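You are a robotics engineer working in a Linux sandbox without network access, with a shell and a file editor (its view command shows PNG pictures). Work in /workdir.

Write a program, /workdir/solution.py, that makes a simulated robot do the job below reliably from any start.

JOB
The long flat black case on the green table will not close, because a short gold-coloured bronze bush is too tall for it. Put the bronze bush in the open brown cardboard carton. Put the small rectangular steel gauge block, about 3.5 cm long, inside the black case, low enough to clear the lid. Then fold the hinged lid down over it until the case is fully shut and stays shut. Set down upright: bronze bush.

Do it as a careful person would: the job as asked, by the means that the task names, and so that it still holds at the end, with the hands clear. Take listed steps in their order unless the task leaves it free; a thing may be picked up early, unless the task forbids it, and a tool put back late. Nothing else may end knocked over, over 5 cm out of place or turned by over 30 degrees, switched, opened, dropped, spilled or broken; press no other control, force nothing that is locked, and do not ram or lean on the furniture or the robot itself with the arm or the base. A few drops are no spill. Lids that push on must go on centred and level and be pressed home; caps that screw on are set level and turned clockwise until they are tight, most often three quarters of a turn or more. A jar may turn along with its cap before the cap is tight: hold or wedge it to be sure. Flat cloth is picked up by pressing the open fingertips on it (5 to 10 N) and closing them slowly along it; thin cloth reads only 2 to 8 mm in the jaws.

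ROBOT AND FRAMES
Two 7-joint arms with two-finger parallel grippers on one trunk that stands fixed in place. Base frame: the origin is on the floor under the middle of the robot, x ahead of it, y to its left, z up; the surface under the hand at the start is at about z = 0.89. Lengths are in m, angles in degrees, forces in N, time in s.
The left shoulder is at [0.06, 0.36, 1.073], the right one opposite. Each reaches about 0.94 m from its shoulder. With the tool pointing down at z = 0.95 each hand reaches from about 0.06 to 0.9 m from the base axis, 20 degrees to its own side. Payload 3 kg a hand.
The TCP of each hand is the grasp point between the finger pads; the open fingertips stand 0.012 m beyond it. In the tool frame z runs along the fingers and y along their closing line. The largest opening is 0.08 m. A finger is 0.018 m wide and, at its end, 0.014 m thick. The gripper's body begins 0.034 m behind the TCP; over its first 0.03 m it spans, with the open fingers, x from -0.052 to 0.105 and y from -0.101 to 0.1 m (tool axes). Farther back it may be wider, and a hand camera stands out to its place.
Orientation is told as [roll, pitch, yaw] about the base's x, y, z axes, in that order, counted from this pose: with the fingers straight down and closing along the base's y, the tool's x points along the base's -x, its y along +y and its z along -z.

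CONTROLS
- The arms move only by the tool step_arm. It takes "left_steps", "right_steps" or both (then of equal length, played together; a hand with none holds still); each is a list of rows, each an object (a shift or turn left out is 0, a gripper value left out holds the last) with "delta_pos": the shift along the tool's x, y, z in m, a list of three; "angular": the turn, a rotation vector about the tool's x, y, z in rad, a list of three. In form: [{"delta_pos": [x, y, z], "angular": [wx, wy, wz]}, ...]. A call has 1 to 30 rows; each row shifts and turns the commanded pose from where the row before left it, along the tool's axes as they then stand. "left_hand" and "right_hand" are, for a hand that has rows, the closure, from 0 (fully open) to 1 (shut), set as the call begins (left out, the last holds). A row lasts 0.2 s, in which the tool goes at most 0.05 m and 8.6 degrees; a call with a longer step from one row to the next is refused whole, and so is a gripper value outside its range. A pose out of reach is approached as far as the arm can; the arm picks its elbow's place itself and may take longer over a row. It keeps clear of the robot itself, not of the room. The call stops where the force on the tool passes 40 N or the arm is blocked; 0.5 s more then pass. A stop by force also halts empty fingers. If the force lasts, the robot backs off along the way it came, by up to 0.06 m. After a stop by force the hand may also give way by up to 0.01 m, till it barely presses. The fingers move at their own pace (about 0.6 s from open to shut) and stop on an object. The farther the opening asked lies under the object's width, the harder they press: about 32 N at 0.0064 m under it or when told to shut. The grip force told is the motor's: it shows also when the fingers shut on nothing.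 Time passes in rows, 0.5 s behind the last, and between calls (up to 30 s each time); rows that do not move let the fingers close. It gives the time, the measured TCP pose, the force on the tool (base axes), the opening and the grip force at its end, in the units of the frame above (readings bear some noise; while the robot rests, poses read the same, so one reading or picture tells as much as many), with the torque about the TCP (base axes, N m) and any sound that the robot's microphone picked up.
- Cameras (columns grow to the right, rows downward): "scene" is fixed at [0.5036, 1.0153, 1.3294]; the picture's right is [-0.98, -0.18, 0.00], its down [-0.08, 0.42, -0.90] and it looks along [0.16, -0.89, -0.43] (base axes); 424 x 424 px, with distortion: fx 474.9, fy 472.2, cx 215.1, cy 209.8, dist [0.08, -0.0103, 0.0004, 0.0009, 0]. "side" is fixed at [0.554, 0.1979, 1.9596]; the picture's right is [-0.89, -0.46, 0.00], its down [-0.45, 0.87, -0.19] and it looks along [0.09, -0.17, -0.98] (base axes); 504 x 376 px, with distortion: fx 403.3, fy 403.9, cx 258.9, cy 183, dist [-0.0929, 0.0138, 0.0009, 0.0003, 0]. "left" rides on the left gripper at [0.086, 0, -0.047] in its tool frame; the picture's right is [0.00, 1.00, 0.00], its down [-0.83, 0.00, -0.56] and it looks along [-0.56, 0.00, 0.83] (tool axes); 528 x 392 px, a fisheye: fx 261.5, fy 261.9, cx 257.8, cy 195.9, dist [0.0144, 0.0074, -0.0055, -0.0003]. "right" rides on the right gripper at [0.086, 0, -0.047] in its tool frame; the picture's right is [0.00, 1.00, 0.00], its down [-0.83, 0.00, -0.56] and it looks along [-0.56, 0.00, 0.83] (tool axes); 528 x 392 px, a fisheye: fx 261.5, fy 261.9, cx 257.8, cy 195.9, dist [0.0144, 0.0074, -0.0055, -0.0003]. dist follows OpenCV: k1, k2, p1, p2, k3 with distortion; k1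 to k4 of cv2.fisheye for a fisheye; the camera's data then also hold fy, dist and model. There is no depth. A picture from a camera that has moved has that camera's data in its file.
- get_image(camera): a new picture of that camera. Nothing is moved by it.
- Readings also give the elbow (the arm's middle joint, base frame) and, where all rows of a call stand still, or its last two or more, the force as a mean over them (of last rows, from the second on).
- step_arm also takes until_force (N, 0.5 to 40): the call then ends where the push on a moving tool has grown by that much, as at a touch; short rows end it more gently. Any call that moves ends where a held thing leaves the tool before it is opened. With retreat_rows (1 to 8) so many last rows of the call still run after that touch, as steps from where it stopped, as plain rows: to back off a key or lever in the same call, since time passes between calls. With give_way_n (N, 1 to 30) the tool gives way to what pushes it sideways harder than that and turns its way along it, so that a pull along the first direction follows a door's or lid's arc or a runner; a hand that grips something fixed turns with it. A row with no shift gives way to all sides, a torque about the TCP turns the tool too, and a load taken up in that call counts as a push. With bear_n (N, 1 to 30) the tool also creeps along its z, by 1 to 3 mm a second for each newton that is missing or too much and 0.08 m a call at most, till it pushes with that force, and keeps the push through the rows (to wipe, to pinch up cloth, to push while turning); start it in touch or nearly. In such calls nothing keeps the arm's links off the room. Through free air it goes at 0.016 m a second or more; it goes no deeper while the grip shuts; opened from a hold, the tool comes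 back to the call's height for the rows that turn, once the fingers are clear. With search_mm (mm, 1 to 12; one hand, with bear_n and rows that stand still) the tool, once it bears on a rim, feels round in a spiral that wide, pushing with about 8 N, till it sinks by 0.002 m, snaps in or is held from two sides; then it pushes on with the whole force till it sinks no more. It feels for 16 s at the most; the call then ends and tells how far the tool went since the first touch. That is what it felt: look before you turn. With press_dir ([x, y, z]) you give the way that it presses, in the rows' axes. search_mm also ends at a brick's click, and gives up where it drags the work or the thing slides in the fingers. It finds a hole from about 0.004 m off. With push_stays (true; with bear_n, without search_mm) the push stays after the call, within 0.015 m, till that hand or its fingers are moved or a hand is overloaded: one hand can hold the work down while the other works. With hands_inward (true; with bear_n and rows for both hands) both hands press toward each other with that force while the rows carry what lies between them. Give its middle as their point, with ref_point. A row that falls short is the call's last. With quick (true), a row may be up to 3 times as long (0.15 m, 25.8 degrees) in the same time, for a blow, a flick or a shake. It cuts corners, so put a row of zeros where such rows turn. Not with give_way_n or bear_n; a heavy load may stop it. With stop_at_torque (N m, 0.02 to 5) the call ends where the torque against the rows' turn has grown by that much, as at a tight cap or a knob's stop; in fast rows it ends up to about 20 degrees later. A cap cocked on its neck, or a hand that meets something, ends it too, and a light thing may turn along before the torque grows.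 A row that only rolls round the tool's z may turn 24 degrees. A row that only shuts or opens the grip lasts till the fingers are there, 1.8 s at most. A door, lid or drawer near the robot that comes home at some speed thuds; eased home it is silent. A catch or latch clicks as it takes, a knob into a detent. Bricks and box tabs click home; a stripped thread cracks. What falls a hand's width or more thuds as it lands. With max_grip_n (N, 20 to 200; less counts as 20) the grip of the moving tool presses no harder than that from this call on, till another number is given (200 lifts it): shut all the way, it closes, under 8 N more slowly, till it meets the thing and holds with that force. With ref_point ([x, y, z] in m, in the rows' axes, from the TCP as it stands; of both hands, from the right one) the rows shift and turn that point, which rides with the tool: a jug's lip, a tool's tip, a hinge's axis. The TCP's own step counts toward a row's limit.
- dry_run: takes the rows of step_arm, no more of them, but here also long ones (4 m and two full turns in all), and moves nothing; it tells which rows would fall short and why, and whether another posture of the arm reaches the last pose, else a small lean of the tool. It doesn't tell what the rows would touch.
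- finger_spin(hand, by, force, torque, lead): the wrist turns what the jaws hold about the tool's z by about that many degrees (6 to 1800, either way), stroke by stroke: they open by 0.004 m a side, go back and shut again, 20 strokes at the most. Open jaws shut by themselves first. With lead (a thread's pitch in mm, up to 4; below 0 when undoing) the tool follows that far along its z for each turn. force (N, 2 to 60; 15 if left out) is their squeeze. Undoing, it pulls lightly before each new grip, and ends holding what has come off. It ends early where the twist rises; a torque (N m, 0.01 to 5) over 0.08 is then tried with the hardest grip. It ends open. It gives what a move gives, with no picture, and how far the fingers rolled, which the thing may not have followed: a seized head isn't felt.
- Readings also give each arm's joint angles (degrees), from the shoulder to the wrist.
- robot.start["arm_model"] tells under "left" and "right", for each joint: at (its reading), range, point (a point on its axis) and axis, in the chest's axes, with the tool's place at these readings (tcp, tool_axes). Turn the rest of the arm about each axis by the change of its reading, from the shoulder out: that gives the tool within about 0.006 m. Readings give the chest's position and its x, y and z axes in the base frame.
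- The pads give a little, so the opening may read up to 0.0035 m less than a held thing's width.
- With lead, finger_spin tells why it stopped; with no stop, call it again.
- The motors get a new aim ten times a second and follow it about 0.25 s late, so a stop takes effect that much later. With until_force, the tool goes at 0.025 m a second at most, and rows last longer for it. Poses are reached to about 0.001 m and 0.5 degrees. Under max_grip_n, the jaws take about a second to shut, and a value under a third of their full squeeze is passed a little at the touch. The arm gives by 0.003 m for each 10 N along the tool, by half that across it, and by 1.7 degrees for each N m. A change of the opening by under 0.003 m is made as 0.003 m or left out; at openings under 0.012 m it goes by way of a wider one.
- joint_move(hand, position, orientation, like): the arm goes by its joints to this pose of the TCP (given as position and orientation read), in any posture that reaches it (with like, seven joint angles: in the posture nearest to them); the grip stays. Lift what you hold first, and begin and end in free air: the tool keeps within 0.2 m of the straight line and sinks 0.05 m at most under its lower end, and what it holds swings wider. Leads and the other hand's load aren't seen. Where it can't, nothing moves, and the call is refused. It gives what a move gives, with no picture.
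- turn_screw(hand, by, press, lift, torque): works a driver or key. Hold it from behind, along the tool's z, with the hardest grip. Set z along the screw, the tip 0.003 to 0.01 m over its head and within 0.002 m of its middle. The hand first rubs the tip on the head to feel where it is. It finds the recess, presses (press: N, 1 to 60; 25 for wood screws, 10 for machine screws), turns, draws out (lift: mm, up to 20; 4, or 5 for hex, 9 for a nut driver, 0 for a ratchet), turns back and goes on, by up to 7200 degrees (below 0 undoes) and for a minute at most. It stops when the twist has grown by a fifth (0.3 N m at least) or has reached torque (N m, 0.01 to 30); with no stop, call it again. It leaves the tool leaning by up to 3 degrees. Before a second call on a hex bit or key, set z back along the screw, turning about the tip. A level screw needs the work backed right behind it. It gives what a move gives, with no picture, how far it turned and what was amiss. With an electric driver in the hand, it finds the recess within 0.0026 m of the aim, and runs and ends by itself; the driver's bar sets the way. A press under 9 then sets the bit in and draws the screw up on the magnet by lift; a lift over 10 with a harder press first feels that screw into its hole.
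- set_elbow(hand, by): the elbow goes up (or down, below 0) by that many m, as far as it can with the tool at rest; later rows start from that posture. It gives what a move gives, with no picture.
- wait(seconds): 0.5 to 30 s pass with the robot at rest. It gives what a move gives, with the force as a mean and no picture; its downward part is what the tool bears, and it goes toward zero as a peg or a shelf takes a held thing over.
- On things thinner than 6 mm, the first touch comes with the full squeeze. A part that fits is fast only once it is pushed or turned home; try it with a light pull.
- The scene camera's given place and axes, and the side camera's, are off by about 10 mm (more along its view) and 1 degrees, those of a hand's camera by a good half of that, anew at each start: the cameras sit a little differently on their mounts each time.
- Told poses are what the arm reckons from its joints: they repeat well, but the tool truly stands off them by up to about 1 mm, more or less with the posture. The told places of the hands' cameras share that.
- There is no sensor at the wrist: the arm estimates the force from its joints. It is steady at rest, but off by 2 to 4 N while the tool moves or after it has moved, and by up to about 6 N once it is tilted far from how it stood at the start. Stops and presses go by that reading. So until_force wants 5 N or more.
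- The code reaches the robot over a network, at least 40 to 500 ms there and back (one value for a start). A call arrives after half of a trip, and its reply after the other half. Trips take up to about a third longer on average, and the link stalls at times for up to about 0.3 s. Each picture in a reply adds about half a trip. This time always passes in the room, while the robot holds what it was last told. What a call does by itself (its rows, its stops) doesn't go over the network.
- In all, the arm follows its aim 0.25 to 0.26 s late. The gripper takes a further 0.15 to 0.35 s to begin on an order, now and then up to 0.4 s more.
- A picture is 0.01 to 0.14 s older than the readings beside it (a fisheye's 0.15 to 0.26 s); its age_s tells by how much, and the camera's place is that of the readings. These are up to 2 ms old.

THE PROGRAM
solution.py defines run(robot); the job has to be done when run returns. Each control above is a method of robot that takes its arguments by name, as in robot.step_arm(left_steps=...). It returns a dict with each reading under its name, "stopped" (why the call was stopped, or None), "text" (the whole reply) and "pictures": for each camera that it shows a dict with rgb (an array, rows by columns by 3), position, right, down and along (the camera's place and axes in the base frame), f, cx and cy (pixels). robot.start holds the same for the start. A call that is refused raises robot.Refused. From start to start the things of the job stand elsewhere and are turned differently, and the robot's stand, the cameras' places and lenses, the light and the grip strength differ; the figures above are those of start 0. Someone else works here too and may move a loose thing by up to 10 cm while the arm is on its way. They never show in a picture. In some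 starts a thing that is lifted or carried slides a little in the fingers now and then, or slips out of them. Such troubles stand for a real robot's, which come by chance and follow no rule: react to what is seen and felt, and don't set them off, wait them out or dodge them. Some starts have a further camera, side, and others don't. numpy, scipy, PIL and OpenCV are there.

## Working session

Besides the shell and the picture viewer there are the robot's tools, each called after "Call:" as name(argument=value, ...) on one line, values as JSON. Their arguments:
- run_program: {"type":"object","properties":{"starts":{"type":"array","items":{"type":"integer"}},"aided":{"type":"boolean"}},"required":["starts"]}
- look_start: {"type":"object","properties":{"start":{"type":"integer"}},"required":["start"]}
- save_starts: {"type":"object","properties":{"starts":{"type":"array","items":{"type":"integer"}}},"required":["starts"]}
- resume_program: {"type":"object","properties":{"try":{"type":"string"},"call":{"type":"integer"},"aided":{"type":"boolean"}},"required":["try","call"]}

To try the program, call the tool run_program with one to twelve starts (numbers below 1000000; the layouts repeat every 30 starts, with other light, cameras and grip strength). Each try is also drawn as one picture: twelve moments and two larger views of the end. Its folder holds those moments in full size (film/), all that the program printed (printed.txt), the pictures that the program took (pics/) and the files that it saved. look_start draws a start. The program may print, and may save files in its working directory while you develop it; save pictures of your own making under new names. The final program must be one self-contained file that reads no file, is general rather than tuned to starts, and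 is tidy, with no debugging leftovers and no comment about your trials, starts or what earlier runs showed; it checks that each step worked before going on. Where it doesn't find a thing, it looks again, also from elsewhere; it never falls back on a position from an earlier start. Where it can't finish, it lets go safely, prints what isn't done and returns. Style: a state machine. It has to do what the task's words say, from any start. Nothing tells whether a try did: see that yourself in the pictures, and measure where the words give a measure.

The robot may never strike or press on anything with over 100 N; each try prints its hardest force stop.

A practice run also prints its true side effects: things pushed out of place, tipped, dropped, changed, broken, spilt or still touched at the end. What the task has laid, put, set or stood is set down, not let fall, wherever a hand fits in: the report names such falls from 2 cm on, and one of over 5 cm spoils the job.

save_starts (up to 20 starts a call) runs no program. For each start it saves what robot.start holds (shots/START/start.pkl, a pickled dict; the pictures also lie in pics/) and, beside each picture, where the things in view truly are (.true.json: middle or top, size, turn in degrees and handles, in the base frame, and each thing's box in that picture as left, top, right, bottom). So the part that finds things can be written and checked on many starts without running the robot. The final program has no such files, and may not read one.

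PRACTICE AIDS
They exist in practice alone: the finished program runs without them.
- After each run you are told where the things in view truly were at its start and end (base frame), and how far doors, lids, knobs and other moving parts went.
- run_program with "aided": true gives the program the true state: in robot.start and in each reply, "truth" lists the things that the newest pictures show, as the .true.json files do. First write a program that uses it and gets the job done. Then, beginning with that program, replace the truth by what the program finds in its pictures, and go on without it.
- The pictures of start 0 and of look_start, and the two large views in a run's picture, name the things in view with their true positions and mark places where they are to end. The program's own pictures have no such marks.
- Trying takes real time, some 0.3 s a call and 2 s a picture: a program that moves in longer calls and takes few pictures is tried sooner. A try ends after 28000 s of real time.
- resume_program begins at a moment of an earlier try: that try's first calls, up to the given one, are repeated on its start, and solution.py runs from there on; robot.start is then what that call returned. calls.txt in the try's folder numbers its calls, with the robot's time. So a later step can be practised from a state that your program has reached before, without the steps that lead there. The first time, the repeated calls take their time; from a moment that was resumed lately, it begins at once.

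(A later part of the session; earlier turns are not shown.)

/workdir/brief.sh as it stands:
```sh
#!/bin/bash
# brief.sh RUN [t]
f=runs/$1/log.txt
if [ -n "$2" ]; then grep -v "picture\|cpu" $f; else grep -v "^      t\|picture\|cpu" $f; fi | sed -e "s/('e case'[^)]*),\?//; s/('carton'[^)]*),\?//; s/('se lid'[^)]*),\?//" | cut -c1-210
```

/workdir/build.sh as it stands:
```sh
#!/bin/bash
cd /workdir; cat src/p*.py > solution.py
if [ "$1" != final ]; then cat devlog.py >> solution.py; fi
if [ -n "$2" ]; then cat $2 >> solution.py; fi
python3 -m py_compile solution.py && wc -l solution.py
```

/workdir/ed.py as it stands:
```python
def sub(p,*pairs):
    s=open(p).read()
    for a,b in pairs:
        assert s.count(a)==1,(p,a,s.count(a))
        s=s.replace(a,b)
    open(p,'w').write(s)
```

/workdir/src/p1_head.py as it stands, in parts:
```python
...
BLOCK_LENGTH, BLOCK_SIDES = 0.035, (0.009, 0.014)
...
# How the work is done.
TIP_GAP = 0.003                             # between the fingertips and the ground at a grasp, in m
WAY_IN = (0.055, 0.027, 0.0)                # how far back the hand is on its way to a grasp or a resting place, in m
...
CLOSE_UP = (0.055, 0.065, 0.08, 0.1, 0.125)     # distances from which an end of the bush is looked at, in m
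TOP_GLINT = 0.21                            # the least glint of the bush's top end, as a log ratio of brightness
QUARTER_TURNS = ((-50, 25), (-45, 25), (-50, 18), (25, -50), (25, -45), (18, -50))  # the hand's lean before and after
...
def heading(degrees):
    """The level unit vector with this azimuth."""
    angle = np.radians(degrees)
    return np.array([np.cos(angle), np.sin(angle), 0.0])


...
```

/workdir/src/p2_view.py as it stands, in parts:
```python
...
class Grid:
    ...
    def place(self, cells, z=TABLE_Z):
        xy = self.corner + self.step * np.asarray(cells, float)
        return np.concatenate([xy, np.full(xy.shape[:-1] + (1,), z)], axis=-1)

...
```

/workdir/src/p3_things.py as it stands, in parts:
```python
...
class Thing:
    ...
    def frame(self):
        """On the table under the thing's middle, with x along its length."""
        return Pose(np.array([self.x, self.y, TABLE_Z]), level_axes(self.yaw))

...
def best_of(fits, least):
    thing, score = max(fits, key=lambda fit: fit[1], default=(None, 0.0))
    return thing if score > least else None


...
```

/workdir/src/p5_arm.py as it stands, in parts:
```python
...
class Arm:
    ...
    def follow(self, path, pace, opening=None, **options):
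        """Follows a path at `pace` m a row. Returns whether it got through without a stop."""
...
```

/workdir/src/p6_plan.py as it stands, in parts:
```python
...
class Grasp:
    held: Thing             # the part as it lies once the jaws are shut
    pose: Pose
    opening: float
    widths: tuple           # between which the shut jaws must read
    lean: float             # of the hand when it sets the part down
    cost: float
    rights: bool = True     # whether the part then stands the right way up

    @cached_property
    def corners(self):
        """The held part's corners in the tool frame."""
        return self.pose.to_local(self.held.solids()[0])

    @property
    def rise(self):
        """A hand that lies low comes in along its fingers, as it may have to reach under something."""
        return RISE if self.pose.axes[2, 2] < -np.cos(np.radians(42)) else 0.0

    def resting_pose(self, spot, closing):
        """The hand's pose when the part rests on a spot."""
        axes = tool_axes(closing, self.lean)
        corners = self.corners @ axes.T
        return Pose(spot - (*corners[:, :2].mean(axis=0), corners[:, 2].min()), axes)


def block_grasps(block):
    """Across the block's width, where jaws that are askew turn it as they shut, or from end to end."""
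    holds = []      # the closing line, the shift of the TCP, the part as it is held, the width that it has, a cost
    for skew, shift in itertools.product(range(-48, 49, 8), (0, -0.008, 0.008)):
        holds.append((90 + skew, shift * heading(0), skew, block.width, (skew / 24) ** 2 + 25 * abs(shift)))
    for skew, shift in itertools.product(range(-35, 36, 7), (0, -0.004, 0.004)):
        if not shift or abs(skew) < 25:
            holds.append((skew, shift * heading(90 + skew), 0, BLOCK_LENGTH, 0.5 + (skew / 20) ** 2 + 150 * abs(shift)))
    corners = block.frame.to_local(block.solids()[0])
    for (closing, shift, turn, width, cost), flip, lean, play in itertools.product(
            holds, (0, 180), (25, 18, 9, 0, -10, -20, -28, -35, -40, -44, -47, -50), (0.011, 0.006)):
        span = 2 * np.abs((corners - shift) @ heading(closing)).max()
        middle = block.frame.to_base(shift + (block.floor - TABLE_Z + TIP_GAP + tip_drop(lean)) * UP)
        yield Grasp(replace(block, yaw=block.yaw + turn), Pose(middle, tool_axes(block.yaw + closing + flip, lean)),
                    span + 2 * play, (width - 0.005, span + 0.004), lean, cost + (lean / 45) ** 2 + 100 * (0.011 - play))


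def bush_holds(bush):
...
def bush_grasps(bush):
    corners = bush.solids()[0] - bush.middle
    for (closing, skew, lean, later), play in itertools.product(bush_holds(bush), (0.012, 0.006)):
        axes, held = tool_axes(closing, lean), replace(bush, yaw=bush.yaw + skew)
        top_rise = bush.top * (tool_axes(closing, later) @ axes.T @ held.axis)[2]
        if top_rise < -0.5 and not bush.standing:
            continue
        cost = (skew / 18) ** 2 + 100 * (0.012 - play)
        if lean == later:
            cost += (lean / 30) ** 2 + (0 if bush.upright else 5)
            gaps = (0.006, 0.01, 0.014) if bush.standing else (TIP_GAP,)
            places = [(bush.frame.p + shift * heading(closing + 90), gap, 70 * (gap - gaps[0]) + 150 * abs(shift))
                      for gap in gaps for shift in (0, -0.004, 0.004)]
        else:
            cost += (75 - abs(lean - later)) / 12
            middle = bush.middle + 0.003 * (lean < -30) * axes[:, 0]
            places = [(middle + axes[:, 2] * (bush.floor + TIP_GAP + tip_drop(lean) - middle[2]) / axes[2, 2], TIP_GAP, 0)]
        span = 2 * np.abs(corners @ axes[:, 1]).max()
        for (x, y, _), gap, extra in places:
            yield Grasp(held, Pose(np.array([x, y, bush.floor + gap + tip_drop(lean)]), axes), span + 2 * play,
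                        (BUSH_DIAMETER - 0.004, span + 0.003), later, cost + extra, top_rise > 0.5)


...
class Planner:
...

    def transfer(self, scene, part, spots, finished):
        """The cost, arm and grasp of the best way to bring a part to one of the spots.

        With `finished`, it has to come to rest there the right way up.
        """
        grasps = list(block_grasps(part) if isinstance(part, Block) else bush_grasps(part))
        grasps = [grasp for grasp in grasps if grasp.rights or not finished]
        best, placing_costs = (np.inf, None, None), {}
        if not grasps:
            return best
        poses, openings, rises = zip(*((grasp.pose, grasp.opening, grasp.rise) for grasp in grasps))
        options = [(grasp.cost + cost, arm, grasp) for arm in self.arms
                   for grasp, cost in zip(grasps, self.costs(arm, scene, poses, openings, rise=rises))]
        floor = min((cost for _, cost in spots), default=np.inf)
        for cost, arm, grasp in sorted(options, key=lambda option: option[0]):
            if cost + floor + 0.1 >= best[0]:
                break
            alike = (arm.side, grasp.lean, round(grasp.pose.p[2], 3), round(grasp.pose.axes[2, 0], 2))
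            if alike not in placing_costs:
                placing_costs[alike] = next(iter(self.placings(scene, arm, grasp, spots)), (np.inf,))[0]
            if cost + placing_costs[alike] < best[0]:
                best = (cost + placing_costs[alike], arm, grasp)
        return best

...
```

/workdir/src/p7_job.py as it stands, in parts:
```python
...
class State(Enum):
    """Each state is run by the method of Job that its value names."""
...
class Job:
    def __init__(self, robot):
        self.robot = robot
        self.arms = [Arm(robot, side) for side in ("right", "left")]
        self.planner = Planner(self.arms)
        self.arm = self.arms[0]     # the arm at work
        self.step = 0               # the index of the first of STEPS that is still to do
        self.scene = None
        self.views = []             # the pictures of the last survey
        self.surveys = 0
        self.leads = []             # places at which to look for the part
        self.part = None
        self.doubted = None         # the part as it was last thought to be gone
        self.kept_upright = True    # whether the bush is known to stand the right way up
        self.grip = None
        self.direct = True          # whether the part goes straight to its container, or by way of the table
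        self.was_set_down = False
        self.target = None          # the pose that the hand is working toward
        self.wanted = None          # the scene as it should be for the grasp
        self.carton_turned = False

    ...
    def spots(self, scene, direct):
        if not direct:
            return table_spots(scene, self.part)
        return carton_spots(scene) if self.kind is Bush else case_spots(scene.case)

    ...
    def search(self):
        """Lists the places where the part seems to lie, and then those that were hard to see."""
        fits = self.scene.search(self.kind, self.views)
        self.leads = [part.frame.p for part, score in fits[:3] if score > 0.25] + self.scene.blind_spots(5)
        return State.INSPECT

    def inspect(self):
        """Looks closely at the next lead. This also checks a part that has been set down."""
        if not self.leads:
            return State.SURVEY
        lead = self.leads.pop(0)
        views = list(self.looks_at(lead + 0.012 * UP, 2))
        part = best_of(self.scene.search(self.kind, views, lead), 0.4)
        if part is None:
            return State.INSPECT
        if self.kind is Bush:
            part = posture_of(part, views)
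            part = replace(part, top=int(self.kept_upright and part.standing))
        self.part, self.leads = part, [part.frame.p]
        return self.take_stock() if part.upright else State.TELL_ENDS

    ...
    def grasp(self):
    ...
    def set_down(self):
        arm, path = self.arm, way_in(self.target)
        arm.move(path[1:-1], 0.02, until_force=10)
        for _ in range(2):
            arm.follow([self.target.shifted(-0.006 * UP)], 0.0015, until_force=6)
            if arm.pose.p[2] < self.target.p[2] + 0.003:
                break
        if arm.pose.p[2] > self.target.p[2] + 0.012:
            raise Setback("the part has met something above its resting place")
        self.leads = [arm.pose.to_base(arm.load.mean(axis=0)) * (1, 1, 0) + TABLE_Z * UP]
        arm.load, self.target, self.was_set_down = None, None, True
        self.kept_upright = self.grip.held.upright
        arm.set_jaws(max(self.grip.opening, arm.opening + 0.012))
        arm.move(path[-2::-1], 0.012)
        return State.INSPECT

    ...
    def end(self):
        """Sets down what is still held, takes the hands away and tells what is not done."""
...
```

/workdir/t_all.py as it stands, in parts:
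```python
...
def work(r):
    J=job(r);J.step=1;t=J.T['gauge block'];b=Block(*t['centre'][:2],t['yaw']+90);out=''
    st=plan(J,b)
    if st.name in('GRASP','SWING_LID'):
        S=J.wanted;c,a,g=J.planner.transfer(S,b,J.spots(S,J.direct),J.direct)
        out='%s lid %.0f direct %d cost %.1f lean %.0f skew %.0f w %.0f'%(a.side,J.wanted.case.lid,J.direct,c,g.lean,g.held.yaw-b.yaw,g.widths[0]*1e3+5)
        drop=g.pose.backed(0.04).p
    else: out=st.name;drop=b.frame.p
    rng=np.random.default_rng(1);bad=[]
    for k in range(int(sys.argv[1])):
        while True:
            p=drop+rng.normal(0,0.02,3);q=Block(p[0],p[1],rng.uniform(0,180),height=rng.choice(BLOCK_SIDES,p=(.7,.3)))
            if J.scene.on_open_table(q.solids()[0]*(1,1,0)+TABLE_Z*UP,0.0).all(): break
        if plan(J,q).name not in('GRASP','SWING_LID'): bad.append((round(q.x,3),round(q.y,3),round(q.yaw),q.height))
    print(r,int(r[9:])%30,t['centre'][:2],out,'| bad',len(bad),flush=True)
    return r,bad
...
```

```bash
cd /workdir && python3 - <<'EOF'
from ed import sub
sub('src/p1_head.py',
("TIP_GAP = 0.003 ","TIP_GAP = 0.002 "),
("TOP_GLINT = 0.21 ","LEAST_SCORES = (0.62, 0.62, 0.5, 0.4)       # that a part's fit needs, after so many searches for it\nTOP_GLINT = 0.21 "))
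sub('src/p6_plan.py',
("    rights: bool = True     # whether the part then stands the right way up\n",
 "    final: bool             # whether the part may go to its container in this hold, or only to the table\n"),
('''    """Across the block's width, where jaws that are askew turn it as they shut, or from end to end."""
    holds = []      # the closing line, the shift of the TCP, the part as it is held, the width that it has, a cost
    for skew, shift in itertools.product(range(-48, 49, 8), (0, -0.008, 0.008)):
        holds.append((90 + skew, shift * heading(0), skew, block.width, (skew / 24) ** 2 + 25 * abs(shift)))
    for skew, shift in itertools.product(range(-35, 36, 7), (0, -0.004, 0.004)):
        if not shift or abs(skew) < 25:
            holds.append((skew, shift * heading(90 + skew), 0, BLOCK_LENGTH, 0.5 + (skew / 20) ** 2 + 150 * abs(shift)))
''','''    """Across the block's width, where jaws that are askew turn it as they shut, or from end to end.

    Askew from end to end, the jaws pinch only two edges: that will do just to move the block to a better place.
    """
    holds = []      # the closing line, the shift of the TCP, how the block turns, its width in the jaws, a cost
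    for skew, shift in itertools.product(range(-48, 49, 8), (0, -0.008, 0.008)):
        holds.append((90 + skew, shift * heading(0), skew, block.width, (skew / 24) ** 2 + 25 * abs(shift)))
    for skew, shift in itertools.product(range(-35, 36, 7), (0, -0.004, 0.004)):
        if not shift or abs(skew) < 25:
            cost = 0.7 + 2 * bool(skew) + (skew / 20) ** 2 + 200 * abs(shift)
            holds.append((skew, shift * heading(90 + skew), 0, BLOCK_LENGTH, cost))
'''),
('''                    span + 2 * play, (width - 0.005, span + 0.004), lean, cost + (lean / 45) ** 2 + 100 * (0.011 - play))
''','''                    span + 2 * play, (width - 0.005, span + 0.004), lean,
                    cost + (lean / 45) ** 2 + 100 * (0.011 - play), final=(closing - turn) % 90 == 0)
'''),
("later, cost + extra, top_rise > 0.5)","later, cost + extra, final=top_rise > 0.5)"),
('''    def transfer(self, scene, part, spots, finished):
        """The cost, arm and grasp of the best way to bring a part to one of the spots.

        With `finished`, it has to come to rest there the right way up.
        """
''','''    def transfer(self, scene, part, spots, final):
        """The cost, arm and grasp of the best way to bring a part to one of the spots, for good if `final`."""
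'''),
("if grasp.rights or not finished]","if grasp.final or not final]"))
sub('src/p7_job.py',
("        self.leads = []             # places at which to look for the part\n",
 "        self.leads = []             # places at which to look for the part\n        self.false_leads = []       # those at which it was not\n        self.searches = 0           # since the part was last seen\n"),
('''        fits = self.scene.search(self.kind, self.views)
''','''        fits = self.scene.search(self.kind, self.views)
        self.searches, self.false_leads = self.searches + 1, []
'''),
('''        part = best_of(self.scene.search(self.kind, views, lead), 0.4)
        if part is None:
            return State.INSPECT
''','''        fits = self.scene.search(self.kind, views, lead)
        aimed_at = [(part, score) for part, score in fits if np.linalg.norm(part.frame.p - lead) < 0.05]
        part = best_of(aimed_at, LEAST_SCORES[min(self.searches, len(LEAST_SCORES) - 1)])
        if part is None:
            self.false_leads.append(lead)
            self.leads[:0] = [part.frame.p for part, score in fits if score > min(LEAST_SCORES)
                              and np.linalg.norm(self.false_leads - part.frame.p, axis=1).min() > 0.05]
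            return State.INSPECT
'''),
("        self.part, self.leads = part, [part.frame.p]\n","        self.part, self.leads, self.false_leads, self.searches = part, [part.frame.p], [], 0\n"),
("        for _ in range(2):\n            arm.follow([self.target","        for _ in range(3):\n            arm.follow([self.target"))
EOF
sed -i "s/out='%s lid %.0f direct %d cost %.1f lean %.0f skew %.0f w %.0f'%(a.side,J.wanted.case.lid,J.direct,c,g.lean,g.held.yaw-b.yaw,/out='%s lid %.0f direct %d cost %.1f lean %.0f skew %.0f w %.0f'%(a.side,J.wanted.case.lid,J.direct,c,g.lean,wrap(azimuth(g.pose.axes[:,1])-b.yaw-90*(g.widths[0]<0.02),180),/" t_all.py
time python3 t_all.py 0 2>&1 | sort -k2 -n
```

```text
006_start0 0 [0.909, 0.204] left lid 105 direct 1 cost 2.3 lean -28 skew 16 w 9 | bad 0
008_start31 1 [0.734, -0.161] right lid 85 direct 1 cost 2.4 lean 25 skew 24 w 9 | bad 0
009_start62 2 [0.787, 0.173] left lid 105 direct 1 cost 0.5 lean 18 skew 8 w 9 | bad 0
008_start33 3 [0.902, 0.113] left lid 105 direct 1 cost 5.1 lean -50 skew 0 w 35 | bad 0
010_start94 4 [0.912, 0.213] left lid 105 direct 1 cost 1.7 lean -35 skew 0 w 35 | bad 0
009_start65 5 [0.833, 0.116] left lid 105 direct 1 cost 1.0 lean 9 skew 0 w 35 | bad 0
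010_start96 6 [0.859, 0.21] left lid 105 direct 1 cost 0.2 lean 18 skew 0 w 9 | bad 0
010_start98 8 [0.885, 0.271] left lid 105 direct 1 cost 2.6 lean 9 skew -16 w 9 | bad 0
009_start69 9 [0.864, 0.148] left lid 105 direct 1 cost 0.2 lean 18 skew 0 w 9 | bad 0
009_start70 10 [0.835, 0.081] left lid 105 direct 1 cost 0.2 lean 18 skew 0 w 9 | bad 0
008_start41 11 [0.632, -0.492] right lid 105 direct 1 cost 0.2 lean 0 skew 0 w 9 | bad 0
008_start42 12 [0.924, 0.032] left lid 105 direct 0 cost 10.1 lean -47 skew -21 w 35 | bad 0
008_start43 13 [0.794, 0.037] right lid 105 direct 1 cost 2.0 lean 18 skew 24 w 9 | bad 0
010_start104 14 [0.714, 0.044] right lid 105 direct 1 cost 0.3 lean 0 skew -0 w 9 | bad 0
009_start75 15 [0.868, 0.131] left lid 105 direct 1 cost 1.2 lean 18 skew 0 w 35 | bad 0
008_start46 16 [0.898, -0.171] right lid 105 direct 1 cost 6.2 lean -47 skew 40 w 9 | bad 0
009_start77 17 [0.719, 0.208] left lid 105 direct 1 cost 1.2 lean 18 skew 0 w 35 | bad 0
008_start48 18 [0.899, 0.025] TURN_CARTON | bad 0
010_start109 19 [0.807, 0.216] left lid 105 direct 1 cost 0.6 lean 18 skew -16 w 9 | bad 0
009_start80 20 [0.822, 0.111] left lid 105 direct 1 cost 0.2 lean 9 skew 8 w 9 | bad 0
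011_start51 21 [0.907, 0.147] left lid 105 direct 1 cost 3.3 lean -35 skew 0 w 35 | bad 0
010_start112 22 [0.71, -0.018] left lid 105 direct 1 cost 0.1 lean 9 skew 0 w 9 | bad 0
011_start53 23 [0.662, 0.073] left lid 105 direct 1 cost 0.7 lean 9 skew 0 w 9 | bad 0
011_start54 24 [0.708, 0.027] right lid 105 direct 1 cost 0.3 lean 18 skew 0 w 9 | bad 0
008_start55 25 [0.756, -0.249] right lid 105 direct 1 cost 3.8 lean -35 skew 0 w 35 | bad 0
010_start116 26 [0.869, 0.185] left lid 105 direct 1 cost 1.5 lean 18 skew -24 w 9 | bad 0
011_start57 27 [0.769, 0.081] left lid 105 direct 1 cost 0.7 lean 9 skew 16 w 9 | bad 0
010_start118 28 [0.852, 0.159] left lid 105 direct 1 cost 0.2 lean 18 skew 0 w 9 | bad 0
009_start89 29 [0.76, 0.067] left lid 105 direct 1 cost 0.0 lean 9 skew 0 w 9 | bad 0
real	0m21.924s
user	0m41.056s
sys	0m0.426s
```

```bash
cd /workdir && ./build.sh
```

```text
1842 solution.py
```

Call:
run_program(starts=[63,72,76,37,61,85,64,38], aided=true)

```text
start 63: the program ran to its end; ended at 202 s after 70 calls; force stops 0; side effects: none; picture: runs/018_start63/film.png
truly, at the start (base frame, m): bronze bush middle [0.659, -0.015, 0.906], turned 90.0 degrees; parts carton top [0.632, 0.504, 0.893], turned -134.0 degrees; gauge block middle [0.902, 0.113, 0.897], turned 27.0 degrees; gauge case top [0.659, -0.015, 0.894], turned 93.0 degrees; gauge case lid middle [0.664, -0.084, 0.955], turned to 105.0 degrees (shut 0.0, open 105.0); red clipboard clip middle [0.573, -0.132, 0.901], turned to -0.0 degrees (shut 0.0, open 28.0); red clipboard middle [0.559, -0.262, 0.896], turned 84.0 degrees; job list sheet middle [0.559, -0.275, 0.893], its own corners [[0.441, -0.399, 0.893], [0.65, -0.42, 0.893], [0.677, -0.151, 0.893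], [0.468, -0.131, 0.893]], 100% lying open; open parts carton middle [0.632, 0.504, 0.92], turned -134.0 degrees; black gauge case middle [0.659, -0.015, 0.899], turned 93.0 degrees; packing list sheet middle [0.861, -0.291, 0.89], its own corners [[0.943, -0.135, 0.89], [0.73, -0.173, 0.891], [0.778, -0.447, 0.89], [0.991, -0.41, 0.89]], 100% lying open; stores slip middle [0.859, -0.048, 0.89], its own corners [[0.912, -0.096, 0.89], [0.896, 0.013, 0.89], [0.807, 0.001, 0.89], [0.823, -0.108, 0.89]], 100% lying open; marker pen middle [0.697, 0.58, 0.902], turned -111.0 degrees; lid middle [1.051, -0.07, 1.09], turned 90.0 degrees
truly, at the end (base frame, m): bronze bush middle [0.598, 0.471, 0.905], turned 166.0 degrees; parts carton top [0.632, 0.504, 0.893], turned -134.0 degrees; gauge block middle [0.662, -0.025, 0.901], turned 4.0 degrees; gauge case top [0.659, -0.016, 0.894], turned 93.0 degrees; gauge case lid middle [0.66, -0.016, 0.914], turned to -0.0 degrees (shut 0.0, open 105.0); open parts carton middle [0.632, 0.504, 0.92], turned -134.0 degrees
truly, parts that move: gauge case lid turns from 0 (shut) to 105 (open) degrees: 105 at the start, -0 to 105 on the way, -0 at the end; red clipboard clip turns from 0 (shut) to 28 (open) degrees: -0 at the start, -0 to -0 on the way, -0 at the end
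The job is done.
t 202.0 pictures 22 surveys 1

start 72: the program ran to its end; ended at 373 s after 125 calls; force stops 0; side effects: none; picture: runs/018_start72/film.png
truly, at the start (base frame, m): bronze bush middle [0.659, -0.015, 0.906], turned 90.0 degrees; parts carton top [0.573, 0.271, 0.893], turned 68.0 degrees; gauge block middle [0.924, 0.032, 0.897], turned -160.0 degrees; gauge case top [0.659, -0.015, 0.894], turned 93.0 degrees; gauge case lid middle [0.664, -0.084, 0.955], turned to 105.0 degrees (shut 0.0, open 105.0); open parts carton middle [0.573, 0.271, 0.92], turned 68.0 degrees; job list sheet middle [0.559, -0.275, 0.893], its own corners [[0.441, -0.4, 0.893], [0.65, -0.42, 0.893], [0.677, -0.151, 0.893], [0.468, -0.131, 0.893]], 100% lying open; red clipboard middle [0.559, -0.263, 0.896], turned 84.0 degrees; marker pen middle [0.541, 0.176, 0.902], turned 91.0 degrees; red clipboard clip middle [0.573, -0.132, 0.901], turned to -0.0 degrees (shut 0.0, open 28.0); black gauge case middle [0.659, -0.015, 0.899], turned 93.0 degrees; packing list sheet middle [0.86, -0.292, 0.89], its own corners [[0.943, -0.135, 0.89], [0.73, -0.173, 0.891], [0.778, -0.448, 0.89], [0.991, -0.41, 0.89]], 100% lying open
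truly, at the end (base frame, m): bronze bush middle [0.563, 0.298, 0.905], turned 165.0 degrees; parts carton top [0.573, 0.271, 0.893], turned 68.0 degrees; gauge block middle [0.657, -0.021, 0.901], turned 15.0 degrees; gauge case top [0.659, -0.016, 0.894], turned 93.0 degrees; gauge case lid middle [0.661, -0.016, 0.914], turned to -0.0 degrees (shut 0.0, open 105.0)
truly, parts that move: gauge case lid turns from 0 (shut) to 105 (open) degrees: 105 at the start, -0 to 105 on the way, -0 at the end; red clipboard clip turns from 0 (shut) to 28 (open) degrees: -0 at the start, -0 to -0 on the way, -0 at the end
set_down: the part has slipped out of the fingers
grasp: the part has slipped out of the fingers
The job is done.
t 372.8 pictures 41 surveys 1

start 76: the program ran to its end; ended at 204 s after 67 calls; force stops 0; side effects: none; picture: runs/018_start76/film.png
truly, at the start (base frame, m): bronze bush middle [0.709, -0.065, 0.906], turned 90.0 degrees; parts carton top [0.719, 0.4, 0.893], turned -80.0 degrees; gauge block middle [0.898, -0.171, 0.897], turned 115.0 degrees; gauge case top [0.709, -0.065, 0.894], turned 93.0 degrees; gauge case lid middle [0.714, -0.134, 0.955], turned to 105.0 degrees (shut 0.0, open 105.0); open parts carton middle [0.719, 0.4, 0.92], turned -80.0 degrees; red clipboard clip middle [0.623, -0.182, 0.901], turned to -0.0 degrees (shut 0.0, open 28.0); red clipboard middle [0.609, -0.312, 0.896], turned 84.0 degrees; job list sheet middle [0.609, -0.325, 0.893], its own corners [[0.491, -0.449, 0.893], [0.7, -0.47, 0.893], [0.727, -0.201, 0.893], [0.518, -0.181, 0.893]], 100% lying open; marker pen middle [0.697, 0.498, 0.902], turned -57.0 degrees; black gauge case middle [0.709, -0.065, 0.899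], turned 93.0 degrees
truly, at the end (base frame, m): bronze bush middle [0.727, 0.327, 0.905], turned 134.0 degrees; parts carton top [0.719, 0.4, 0.893], turned -80.0 degrees; gauge block middle [0.678, -0.077, 0.901], turned 16.0 degrees; gauge case top [0.71, -0.065, 0.894], turned 93.0 degrees; gauge case lid middle [0.711, -0.065, 0.914], turned to -0.0 degrees (shut 0.0, open 105.0)
truly, parts that move: gauge case lid turns from 0 (shut) to 105 (open) degrees: 105 at the start, -0 to 105 on the way, -0 at the end; red clipboard clip turns from 0 (shut) to 28 (open) degrees: -0 at the start, -0 to -0 on the way, -0 at the end
The job is done.
t 204.1 pictures 22 surveys 1

start 37: the program ran to its end; ended at 313 s after 107 calls; force stops 0; side effects: none; picture: runs/018_start37/film.png
truly, at the start (base frame, m): bronze bush middle [0.659, -0.065, 0.906], turned 90.0 degrees; parts carton top [0.696, 0.291, 0.893], turned 177.0 degrees; gauge block middle [0.784, -0.153, 0.897], turned -172.0 degrees; gauge case top [0.659, -0.065, 0.894], turned 93.0 degrees; gauge case lid middle [0.664, -0.134, 0.955], turned to 105.0 degrees (shut 0.0, open 105.0); open parts carton middle [0.696, 0.291, 0.92], turned 177.0 degrees; red clipboard clip middle [0.573, -0.182, 0.901], turned to -0.0 degrees (shut 0.0, open 28.0); marker pen middle [0.796, 0.291, 0.902], turned -160.0 degrees; red clipboard middle [0.559, -0.312, 0.896], turned 84.0 degrees; job list sheet middle [0.559, -0.325, 0.893], its own corners [[0.441, -0.449, 0.893], [0.65, -0.47, 0.893], [0.677, -0.201, 0.893], [0.468, -0.181, 0.893]], 100% lying open; black gauge case middle [0.659, -0.065, 0.899], turned 93.0 degrees; packing list sheet middle [0.861, -0.341, 0.89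], its own corners [[0.943, -0.185, 0.89], [0.73, -0.223, 0.891], [0.778, -0.497, 0.89], [0.991, -0.46, 0.89]], 100% lying open; stores slip middle [0.859, -0.098, 0.89], its own corners [[0.912, -0.146, 0.89], [0.896, -0.037, 0.89], [0.807, -0.049, 0.89], [0.823, -0.158, 0.89]], 100% lying open
truly, at the end (base frame, m): bronze bush middle [0.648, 0.295, 0.905], turned -142.0 degrees; parts carton top [0.696, 0.291, 0.893], turned 177.0 degrees; gauge block middle [0.695, -0.064, 0.901], turned 27.0 degrees; gauge case top [0.659, -0.065, 0.894], turned 93.0 degrees; gauge case lid middle [0.661, -0.065, 0.914], turned to -0.0 degrees (shut 0.0, open 105.0); job list sheet middle [0.559, -0.325, 0.893], its own corners [[0.441, -0.449, 0.893], [0.65, -0.47, 0.893], [0.677, -0.201, 0.893], [0.468, -0.181, 0.893]], 100% lying open; red clipboard middle [0.559, -0.312, 0.896], turned 84.0 degrees
truly, parts that move: gauge case lid turns from 0 (shut) to 105 (open) degrees: 105 at the start, -0 to 105 on the way, -0 at the end; red clipboard clip turns from 0 (shut) to 28 (open) degrees: -0 at the start, -0 to -0 on the way, -0 at the end
inspect: the case or the carton is not as it was
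grasp: the part has slipped out of the fingers
carry: the part has slipped out of the fingers
The job is done.
t 313.1 pictures 35 surveys 2

start 61: the program ran to its end; ended at 233 s after 78 calls; force stops 0; side effects: none; picture: runs/018_start61/film.png
truly, at the start (base frame, m): bronze bush middle [0.659, -0.065, 0.906], turned 90.0 degrees; parts carton top [0.751, 0.457, 0.893], turned 75.0 degrees; gauge block middle [0.734, -0.161, 0.897], turned -43.0 degrees; gauge case top [0.659, -0.065, 0.894], turned 93.0 degrees; gauge case lid middle [0.664, -0.134, 0.955], turned to 105.0 degrees (shut 0.0, open 105.0); red clipboard clip middle [0.573, -0.182, 0.901], turned to -0.0 degrees (shut 0.0, open 28.0); red clipboard middle [0.559, -0.313, 0.896], turned 84.0 degrees; job list sheet middle [0.559, -0.325, 0.893], its own corners [[0.441, -0.45, 0.893], [0.65, -0.47, 0.893], [0.677, -0.201, 0.893], [0.468, -0.181, 0.893]], 100% lying open; black gauge case middle [0.659, -0.065, 0.899], turned 93.0 degrees; marker pen middle [0.73, 0.359, 0.902], turned 98.0 degrees; open parts carton middle [0.751, 0.457, 0.92], turned 75.0 degrees; packing list sheet middle [0.86, -0.342, 0.89], its own corners [[0.943, -0.185, 0.89], [0.73, -0.223, 0.891], [0.778, -0.498, 0.89], [0.991, -0.46, 0.89]], 100% lying open; stores slip middle [0.859, -0.098, 0.89], its own corners [[0.912, -0.146, 0.89], [0.896, -0.037, 0.89], [0.807, -0.05, 0.89], [0.823, -0.159, 0.89]], 100% lying open; lid middle [1.051, -0.121, 1.09], turned 90.0 degrees
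truly, at the end (base frame, m): bronze bush middle [0.747, 0.512, 0.905], turned 164.0 degrees; parts carton top [0.751, 0.457, 0.893], turned 75.0 degrees; gauge block middle [0.574, -0.067, 0.901], turned -153.0 degrees; gauge case top [0.659, -0.066, 0.894], turned 93.0 degrees; gauge case lid middle [0.661, -0.065, 0.914], turned to -0.0 degrees (shut 0.0, open 105.0); job list sheet middle [0.559, -0.325, 0.893], its own corners [[0.441, -0.45, 0.893], [0.65, -0.47, 0.893], [0.677, -0.201, 0.893], [0.468, -0.181, 0.893]], 100% lying open; red clipboard middle [0.559, -0.313, 0.896], turned 84.0 degrees
truly, parts that move: gauge case lid turns from 0 (shut) to 105 (open) degrees: 105 at the start, -0 to 105 on the way, -0 at the end; red clipboard clip turns from 0 (shut) to 28 (open) degrees: -0 at the start, -0 to -0 on the way, -0 at the end
The job is done.
t 233.2 pictures 26 surveys 1

start 85: the program ran to its end; ended at 311 s after 99 calls; force stops 0; side effects: none; picture: runs/018_start85/film.png
truly, at the start (base frame, m): bronze bush middle [0.659, -0.165, 0.906], turned 90.0 degrees; parts carton top [0.666, 0.236, 0.893], turned 130.0 degrees; gauge block middle [0.756, -0.249, 0.897], turned 90.0 degrees; gauge case top [0.659, -0.165, 0.894], turned 93.0 degrees; gauge case lid middle [0.664, -0.234, 0.955], turned to 105.0 degrees (shut 0.0, open 105.0); red clipboard clip middle [0.573, -0.282, 0.901], turned to -0.0 degrees (shut 0.0, open 28.0); open parts carton middle [0.666, 0.236, 0.92], turned 130.0 degrees; red clipboard middle [0.559, -0.412, 0.896], turned 84.0 degrees; job list sheet middle [0.559, -0.425, 0.893], its own corners [[0.441, -0.549, 0.893], [0.65, -0.57, 0.893], [0.677, -0.301, 0.893], [0.468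, -0.281, 0.893]], 100% lying open; marker pen middle [0.734, 0.163, 0.902], turned 153.0 degrees; black gauge case middle [0.659, -0.165, 0.899], turned 93.0 degrees
truly, at the end (base frame, m): bronze bush middle [0.66, 0.268, 0.905], turned 41.0 degrees; parts carton top [0.666, 0.236, 0.893], turned 130.0 degrees; gauge block middle [0.657, -0.149, 0.901], turned -89.0 degrees; gauge case top [0.659, -0.165, 0.894], turned 93.0 degrees; gauge case lid middle [0.661, -0.165, 0.914], turned to -0.0 degrees (shut 0.0, open 105.0); job list sheet middle [0.559, -0.425, 0.893], its own corners [[0.441, -0.549, 0.893], [0.65, -0.57, 0.893], [0.677, -0.301, 0.893], [0.468, -0.281, 0.893]], 100% lying open; red clipboard middle [0.559, -0.412, 0.896], turned 84.0 degrees
truly, parts that move: gauge case lid turns from 0 (shut) to 105 (open) degrees: 105 at the start, -0 to 105 on the way, -0 at the end; red clipboard clip turns from 0 (shut) to 28 (open) degrees: -0 at the start, -0 to -0 on the way, -0 at the end
grasp: the part has slipped out of the fingers
The job is done.
t 310.8 pictures 33 surveys 2

start 64: the program ran to its end; ended at 196 s after 67 calls; force stops 0; side effects: none; picture: runs/018_start64/film.png
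truly, at the start (base frame, m): bronze bush middle [0.709, -0.065, 0.906], turned 90.0 degrees; parts carton top [0.635, 0.324, 0.893], turned -81.0 degrees; gauge block middle [0.912, 0.213, 0.897], turned -157.0 degrees; gauge case top [0.709, -0.065, 0.894], turned 93.0 degrees; gauge case lid middle [0.714, -0.134, 0.955], turned to 105.0 degrees (shut 0.0, open 105.0); open parts carton middle [0.635, 0.324, 0.92], turned -81.0 degrees; marker pen middle [0.614, 0.422, 0.902], turned -58.0 degrees; red clipboard clip middle [0.623, -0.182, 0.901], turned to -0.0 degrees (shut 0.0, open 28.0); red clipboard middle [0.609, -0.312, 0.896], turned 84.0 degrees; job list sheet middle [0.609, -0.325, 0.893], its own corners [[0.491, -0.449, 0.893], [0.7, -0.47, 0.893], [0.727, -0.201, 0.893], [0.518, -0.181, 0.893]], 100% lying open; black gauge case middle [0.709, -0.065, 0.899], turned 93.0 degrees
truly, at the end (base frame, m): bronze bush middle [0.621, 0.275, 0.905], turned -171.0 degrees; parts carton top [0.635, 0.324, 0.893], turned -81.0 degrees; gauge block middle [0.709, -0.067, 0.901], turned 70.0 degrees; gauge case top [0.709, -0.065, 0.894], turned 93.0 degrees; gauge case lid middle [0.711, -0.065, 0.914], turned to -0.0 degrees (shut 0.0, open 105.0); marker pen middle [0.614, 0.422, 0.902], turned -58.0 degrees
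truly, parts that move: gauge case lid turns from 0 (shut) to 105 (open) degrees: 105 at the start, -0 to 105 on the way, -0 at the end; red clipboard clip turns from 0 (shut) to 28 (open) degrees: -0 at the start, -0 to -0 on the way, -0 at the end
The job is done.
t 196.1 pictures 22 surveys 1

start 38: the program ran to its end; ended at 320 s after 116 calls; force stops 0; side effects: none; picture: runs/018_start38/film.png
truly, at the start (base frame, m): bronze bush middle [0.709, -0.015, 0.906], turned 90.0 degrees; parts carton top [0.771, 0.482, 0.893], turned -89.0 degrees; gauge block middle [0.885, 0.271, 0.897], turned 65.0 degrees; gauge case top [0.709, -0.015, 0.894], turned 93.0 degrees; gauge case lid middle [0.714, -0.084, 0.955], turned to 105.0 degrees (shut 0.0, open 105.0); red clipboard clip middle [0.623, -0.132, 0.901], turned to -0.0 degrees (shut 0.0, open 28.0); red clipboard middle [0.609, -0.263, 0.896], turned 84.0 degrees; job list sheet middle [0.609, -0.275, 0.893], its own corners [[0.491, -0.4, 0.893], [0.7, -0.42, 0.893], [0.727, -0.151, 0.893], [0.518, -0.131, 0.893]], 100% lying open; black gauge case middle [0.709, -0.015, 0.899], turned 93.0 degrees; packing list sheet middle [0.91, -0.292, 0.89], its own corners [[0.993, -0.135, 0.89], [0.78, -0.173, 0.891], [0.828, -0.448, 0.89], [1.041, -0.41, 0.89]], 100% lying open; stores slip middle [0.909, -0.048, 0.89], its own corners [[0.962, -0.096, 0.89], [0.946, 0.013, 0.89], [0.857, 0.0, 0.89], [0.873, -0.109, 0.89]], 100% lying open
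truly, at the end (base frame, m): bronze bush middle [0.771, 0.436, 0.905], turned -146.0 degrees; parts carton top [0.771, 0.482, 0.893], turned -88.0 degrees; gauge block middle [0.71, -0.019, 0.898], turned -76.0 degrees; gauge case top [0.709, -0.016, 0.894], turned 93.0 degrees; gauge case lid middle [0.71, -0.016, 0.914], turned to -0.0 degrees (shut 0.0, open 105.0)
truly, parts that move: gauge case lid turns from 0 (shut) to 105 (open) degrees: 105 at the start, -0 to 105 on the way, -0 at the end; red clipboard clip turns from 0 (shut) to 28 (open) degrees: -0 at the start, -0 to -0 on the way, -0 at the end
carry: the part has slipped out of the fingers
grasp: the part has slipped out of the fingers
carry: the part has slipped out of the fingers
set_down: the part has slipped out of the fingers
The job is done.
t 319.7 pictures 37 surveys 1
```

```bash
cd /workdir && for r in 72 85 38; do echo == $r; ./brief.sh 018_start$r | sed "s/\(search \[([^)]*)\).*/\1/; s/'//g; s/    truth/ T/" | tr '\n' ' ' | sed 's/ \+/ /g; s/ step [0-9]//g; s/\(INSPECT\|SURVEY\|GRASP\)/\n\1/g' | cut -c1-250; done
```

```text
== 72

SURVEY search [(Block[0.4224, 0.1969, 30.0, 0.89, 0.009], 0.65) Case[0.655, -0.02, 3.375, 105.0] Carton[0.57, 0.268, 68.25] T [(e bush, [0.659, -0.015, 0.906], 90.0, 0), ( block, [0.924, 0.032, 0.897], -160.0, 0), ] SEARCH search [(Bush[0.6591, -0.01
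INSPECT search [(Bush[0.658, -0.0157, 15.0, 0.894, 1.0, 0.0], 0.93) T [(e bush, [0.659, -0.015, 0.906], 90.0, 0), ( block, [0.924, 0.032, 0.897], -160.0, 0), ] PLAN 
GRASP grip left [ 0.658 -0.0157 0.9138] closing 0 lean 14->14 open 0.047 skew 0 cost 0.22 direct True confirm Bush[0.6584, -0.0172, 98.2968, 0.894, 1.0, 1.0] 0.95 CARRY SET_DOWN 
INSPECT search [(Bush[0.5621, 0.2981, -11.25, 0.893, 1.0, 0.0], 0.91) T [(e bush, [0.563, 0.298, 0.905], 165.0, 0), ( block, [0.924, 0.032, 0.897], -160.0, 0), ] SEARCH search [(Block[0.4224, 0.1969, 30.0, 0.89, 0.009], 0.65) 
INSPECT search [(Block[0.4651, 0.0887, 85.0, 0.89, 0.014], 0.42) T [(e bush, [0.563, 0.298, 0.905], 165.0, 0), ( block, [0.924, 0.032, 0.897], -160.0, 0), ] 
INSPECT search [(Block[0.4631, -0.0609, 91.25, 0.89, 0.014], 0.47) T [(e bush, [0.563, 0.298, 0.905], 165.0, 0), ( block, [0.924, 0.032, 0.897], -160.0, 0), ] 
INSPECT search [(Block[0.5046, -0.1446, -5.0, 0.89, 0.009], 0.44) T [(e bush, [0.563, 0.298, 0.905], 165.0, 0), ( block, [0.924, 0.032, 0.897], -160.0, 0), ] 
INSPECT search [(Block[0.4999, -0.1484, -5.0, 0.89, 0.009], 0.4) T [(e bush, [0.563, 0.298, 0.905], 165.0, 0), ( block, [0.924, 0.032, 0.897], -160.0, 0), ] 
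INSPECT search [(Block[0.924, 0.0314, 110.0, 0.89, 0.014], 0.81) T [(e bush, [0.563, 0.298, 0.905], 165.0, 0), ( block, [0.924, 0.032, 0.897], -160.0, 0), ] PLAN 
GRASP grip left [0.92 0.0314 0.9068] closing -91 lean -47->-47 open 0.058 skew 0 cost 5.69 direct False confirm Block[0.9225, 0.031, 108.75, 0.89, 0.014] 0.78 CARRY SET_DOWN 
INSPECT search [(Block[0.7608, 0.1807, 6.25, 0.89, 0.014], 0.84) T [(e bush, [0.563, 0.298, 0.905], 165.0, 0), ( block, [0.761, 0.181, 0.897], -84.0, 0), ] PLAN 
GRASP grip left [0.7608 0.1807 0.9053] closing -84 lean 9->9 open 0.031 skew 0 cost 0.04 direct True confirm Block[0.7615, 0.1803, 6.25, 0.89, 0.014] 0.81 CARRY SET_DOWN !! Setback(the part has slipped out of the fingers) RECOVER 
INSPECT search [(Block[0.6555, -0.0162, 92.5, 0.894, 0.014], 0.76) T [(e bush, [0.563, 0.298, 0.905], 165.0, 0), ( block, [0.656, -0.015, 0.901], 4.0, 0), ] PLAN 
GRASP grip left [ 0.6555 -0.0162 0.9102] closing -6 lean 18->18 open 0.036 skew -8 cost 0.27 direct True confirm Block[0.6555, -0.0154, 92.5, 0.894, 0.014] 0.91 !! Setback(the part has slipped out of the fingers) RECOVER 
INSPECT search [(Block[0.6565, -0.0163, 87.5, 0.894, 0.014], 0.73) T [(e bush, [0.563, 0.298, 0.905], 165.0, 0), ( block, [0.657, -0.016, 0.901], -3.0, 0), ] PLAN 
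GRASP grip left [ 0.6565 -0.0163 0.9093] closing -11 lean 9->9 open 0.036 skew -8 cost 0.15 direct True confirm Block[0.6565, -0.0166, 85.0, 0.894, 0.014] 0.86 CARRY SET_DOWN 
INSPECT search [(Block[0.6561, -0.0209, 106.25, 0.894, 0.014], 0.75) T [(e bush, [0.563, 0.298, 0.905], 165.0, 0), ( block, [0.657, -0.02, 0.901], 15.0, 0), ] SHUT_LID CHECK_LID T [(e bush, [0.563, 0.298, 0.905], 165.0, 0), ( block, [0.657, -0.021, 0
== 85

SURVEY search [(Block[0.7546, -0.2486, 180.0, 0.89, 0.014], 0.83) Case[0.6575, -0.168, 2.4375, 105.0] Carton[0.663, 0.2365, 129.75] T [(e bush, [0.659, -0.165, 0.906], 90.0, 0), ( block, [0.756, -0.249, 0.897], 90.0, 0), ] SEARCH search [(Bush[0.6594
INSPECT search [(Bush[0.6585, -0.1644, 22.5, 0.894, 1.0, 0.0], 0.91) T [(e bush, [0.659, -0.165, 0.906], 90.0, 0), ( block, [0.756, -0.249, 0.897], 90.0, 0), ] PLAN 
GRASP grip left [ 0.6585 -0.1644 0.9138] closing 0 lean 14->14 open 0.047 skew 0 cost 0.22 direct True confirm Bush[0.66, -0.167, 83.1362, 0.894, 1.0, 1.0] 0.94 CARRY SET_DOWN 
INSPECT search [(Bush[0.6615, 0.267, 21.25, 0.893, 1.0, 0.0], 0.91) T [(e bush, [0.66, 0.268, 0.905], 41.0, 0), ( block, [0.756, -0.249, 0.897], 90.0, 0), ] SEARCH search [(Block[0.7546, -0.2486, 180.0, 0.89, 0.014], 0.83) 
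INSPECT search [(Block[0.756, -0.2482, 0.0, 0.89, 0.014], 0.84) T [(e bush, [0.66, 0.268, 0.905], 41.0, 0), ( block, [0.756, -0.249, 0.897], 90.0, 0), ] PLAN 
GRASP grip right [ 0.756 -0.2482 0.907 ] closing 0 lean -40->-40 open 0.057 skew 0 cost 1.49 direct True confirm Block[0.756, -0.2482, 0.0, 0.89, 0.014] -1.0 !! Setback(the part has slipped out of the fingers) RECOVER 
INSPECT search [(Block[0.7542, -0.2659, -11.25, 0.89, 0.014], 0.81) T [(e bush, [0.66, 0.268, 0.905], 41.0, 0), ( block, [0.754, -0.266, 0.897], 77.0, 0), ] PLAN 
GRASP grip right [ 0.7542 -0.2659 0.9068] closing -11 lean -28->-28 open 0.057 skew 0 cost 1.09 direct True confirm Block[0.7542, -0.2659, -11.25, 0.89, 0.014] -1.0 CARRY SET_DOWN 
INSPECT search [(Block[0.6569, -0.1467, 0.0, 0.894, 0.014], 0.56) T [(e bush, [0.66, 0.268, 0.905], 41.0, 0), ( block, [0.657, -0.148, 0.901], -89.0, 0), ] 
INSPECT T [(e bush, [0.66, 0.268, 0.905], 41.0, 0), ( block, [0.657, -0.148, 0.901], -89.0, 0), ] 
SURVEY search [(Block[0.6569, -0.1485, 0.0, 0.894, 0.014], 0.8) Case[0.6615, -0.168, 2.4375, 105.0] Carton[0.6635, 0.237, 129.5625] T [(e bush, [0.66, 0.268, 0.905], 41.0, 0), ( block, [0.657, -0.148, 0.901], -89.0, 0), ] SEARCH search [(Block[0.6569
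INSPECT search [(Block[0.6554, -0.1485, 5.0, 0.894, 0.014], 0.77) T [(e bush, [0.66, 0.268, 0.905], 41.0, 0), ( block, [0.657, -0.148, 0.901], -89.0, 0), ] SHUT_LID CHECK_LID T [(e bush, [0.66, 0.268, 0.905], 41.0, 0), ( block, [0.657, -0.149, 0.901]
== 38

SURVEY search [(Block[0.8825, 0.2715, -22.5, 0.89, 0.014], 0.62) Case[0.71, -0.018, 3.375, 105.0] Carton[0.7695, 0.4865, 90.5625] T [(e bush, [0.709, -0.015, 0.906], 90.0, 0), ( block, [0.885, 0.271, 0.897], 65.0, 0), ] SEARCH search [(Bush[0.7096, -
INSPECT search [(Bush[0.708, -0.0156, 5.0, 0.894, 1.0, 0.0], 0.93) T [(e bush, [0.709, -0.015, 0.906], 90.0, 0), ( block, [0.885, 0.271, 0.897], 65.0, 0), ] PLAN 
GRASP grip left [ 0.708 -0.0156 0.92 ] closing 20 lean 0->0 open 0.047 skew 0 cost 0.56 direct True confirm Bush[0.7091, -0.016, 137.3904, 0.894, 1.0, 1.0] 0.93 CARRY !! Setback(the part has slipped out of the fingers) RECOVER 
INSPECT search [(Bush[0.7231, 0.0869, 0.0, 0.89, 1.0, 0.0], 0.73) T [(e bush, [0.724, 0.087, 0.903], 127.0, 0), ( block, [0.885, 0.271, 0.897], 65.0, 0), ] TELL_ENDS PLAN 
GRASP grip left [0.7231 0.0869 0.9094] closing 0 lean -10->-10 open 0.047 skew 0 cost 0.11 direct True confirm Bush[0.7231, 0.0869, 135.9764, 0.89, 1.0, 1.0] 0.67 CARRY SET_DOWN 
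INSPECT search [(Bush[0.7697, 0.4361, 8.75, 0.893, 1.0, 0.0], 0.9) T [(e bush, [0.771, 0.436, 0.905], -146.0, 0), ( block, [0.885, 0.271, 0.897], 65.0, 0), ] SEARCH search [(Block[0.8825, 0.2715, -22.5, 0.89, 0.014], 0.62) 
INSPECT search [(Block[0.8836, 0.271, 153.75, 0.89, 0.014], 0.79) T [(e bush, [0.771, 0.436, 0.905], -146.0, 0), ( block, [0.885, 0.271, 0.897], 65.0, 0), ] PLAN 
GRASP grip left [0.8765 0.2745 0.9053] closing 48 lean 9->9 open 0.045 skew -16 cost 0.68 direct True confirm Block[0.8833, 0.2736, 146.25, 0.89, 0.014] 0.56 !! Setback(the part has slipped out of the fingers) RECOVER 
INSPECT search [(Block[0.8464, 0.2571, 16.25, 0.89, 0.009], 0.83) T [(e bush, [0.771, 0.436, 0.905], -146.0, 0), ( block, [0.847, 0.257, 0.894], -102.0, 90), ] PLAN 
GRASP grip left [0.8464 0.257 0.9053] closing 16 lean 9->9 open 0.057 skew 0 cost 0.74 direct True confirm Block[0.8464, 0.2571, 18.75, 0.89, 0.009] 0.75 CARRY !! Setback(the part has slipped out of the fingers) RECOVER 
INSPECT search [(Block[0.8103, 0.1956, 13.75, 0.89, 0.009], 0.87) T [(e bush, [0.771, 0.436, 0.905], -146.0, 0), ( block, [0.811, 0.195, 0.894], -80.0, 90), ] PLAN 
GRASP grip left [0.8103 0.1956 0.9053] closing 112 lean 9->9 open 0.041 skew 8 cost 0.15 direct True confirm Block[0.8099, 0.1956, 11.25, 0.89, 0.009] 0.85 CARRY SET_DOWN !! Setback(the part has slipped out of the fingers) RECOVER 
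INSPECT search [(Block[0.7095, -0.0193, 107.5, 0.894, 0.014], 0.7) T [(e bush, [0.771, 0.436, 0.905], -146.0, 0), ( block, [0.71, -0.02, 0.898], -87.0, 90), ] PLAN 
GRASP grip left [ 0.7094 -0.0193 0.9102] closing 25 lean 18->18 open 0.036 skew 8 cost 0.27 direct True confirm Block[0.7076, -0.0126, 102.5, 0.894, 0.014] 0.83 CARRY SET_DOWN 
INSPECT search [(Block[0.7089, -0.0179, 117.5, 0.894, 0.014], 0.86) T [(e bush, [0.771, 0.436, 0.905], -146.0, 0), ( block, [0.71, -0.018, 0.898], -87.0, 90), ] SHUT_LID CHECK_LID T [(e bush, [0.771, 0.436, 0.905], -146.0, 0), ( block, [0.71, -0.019,
```

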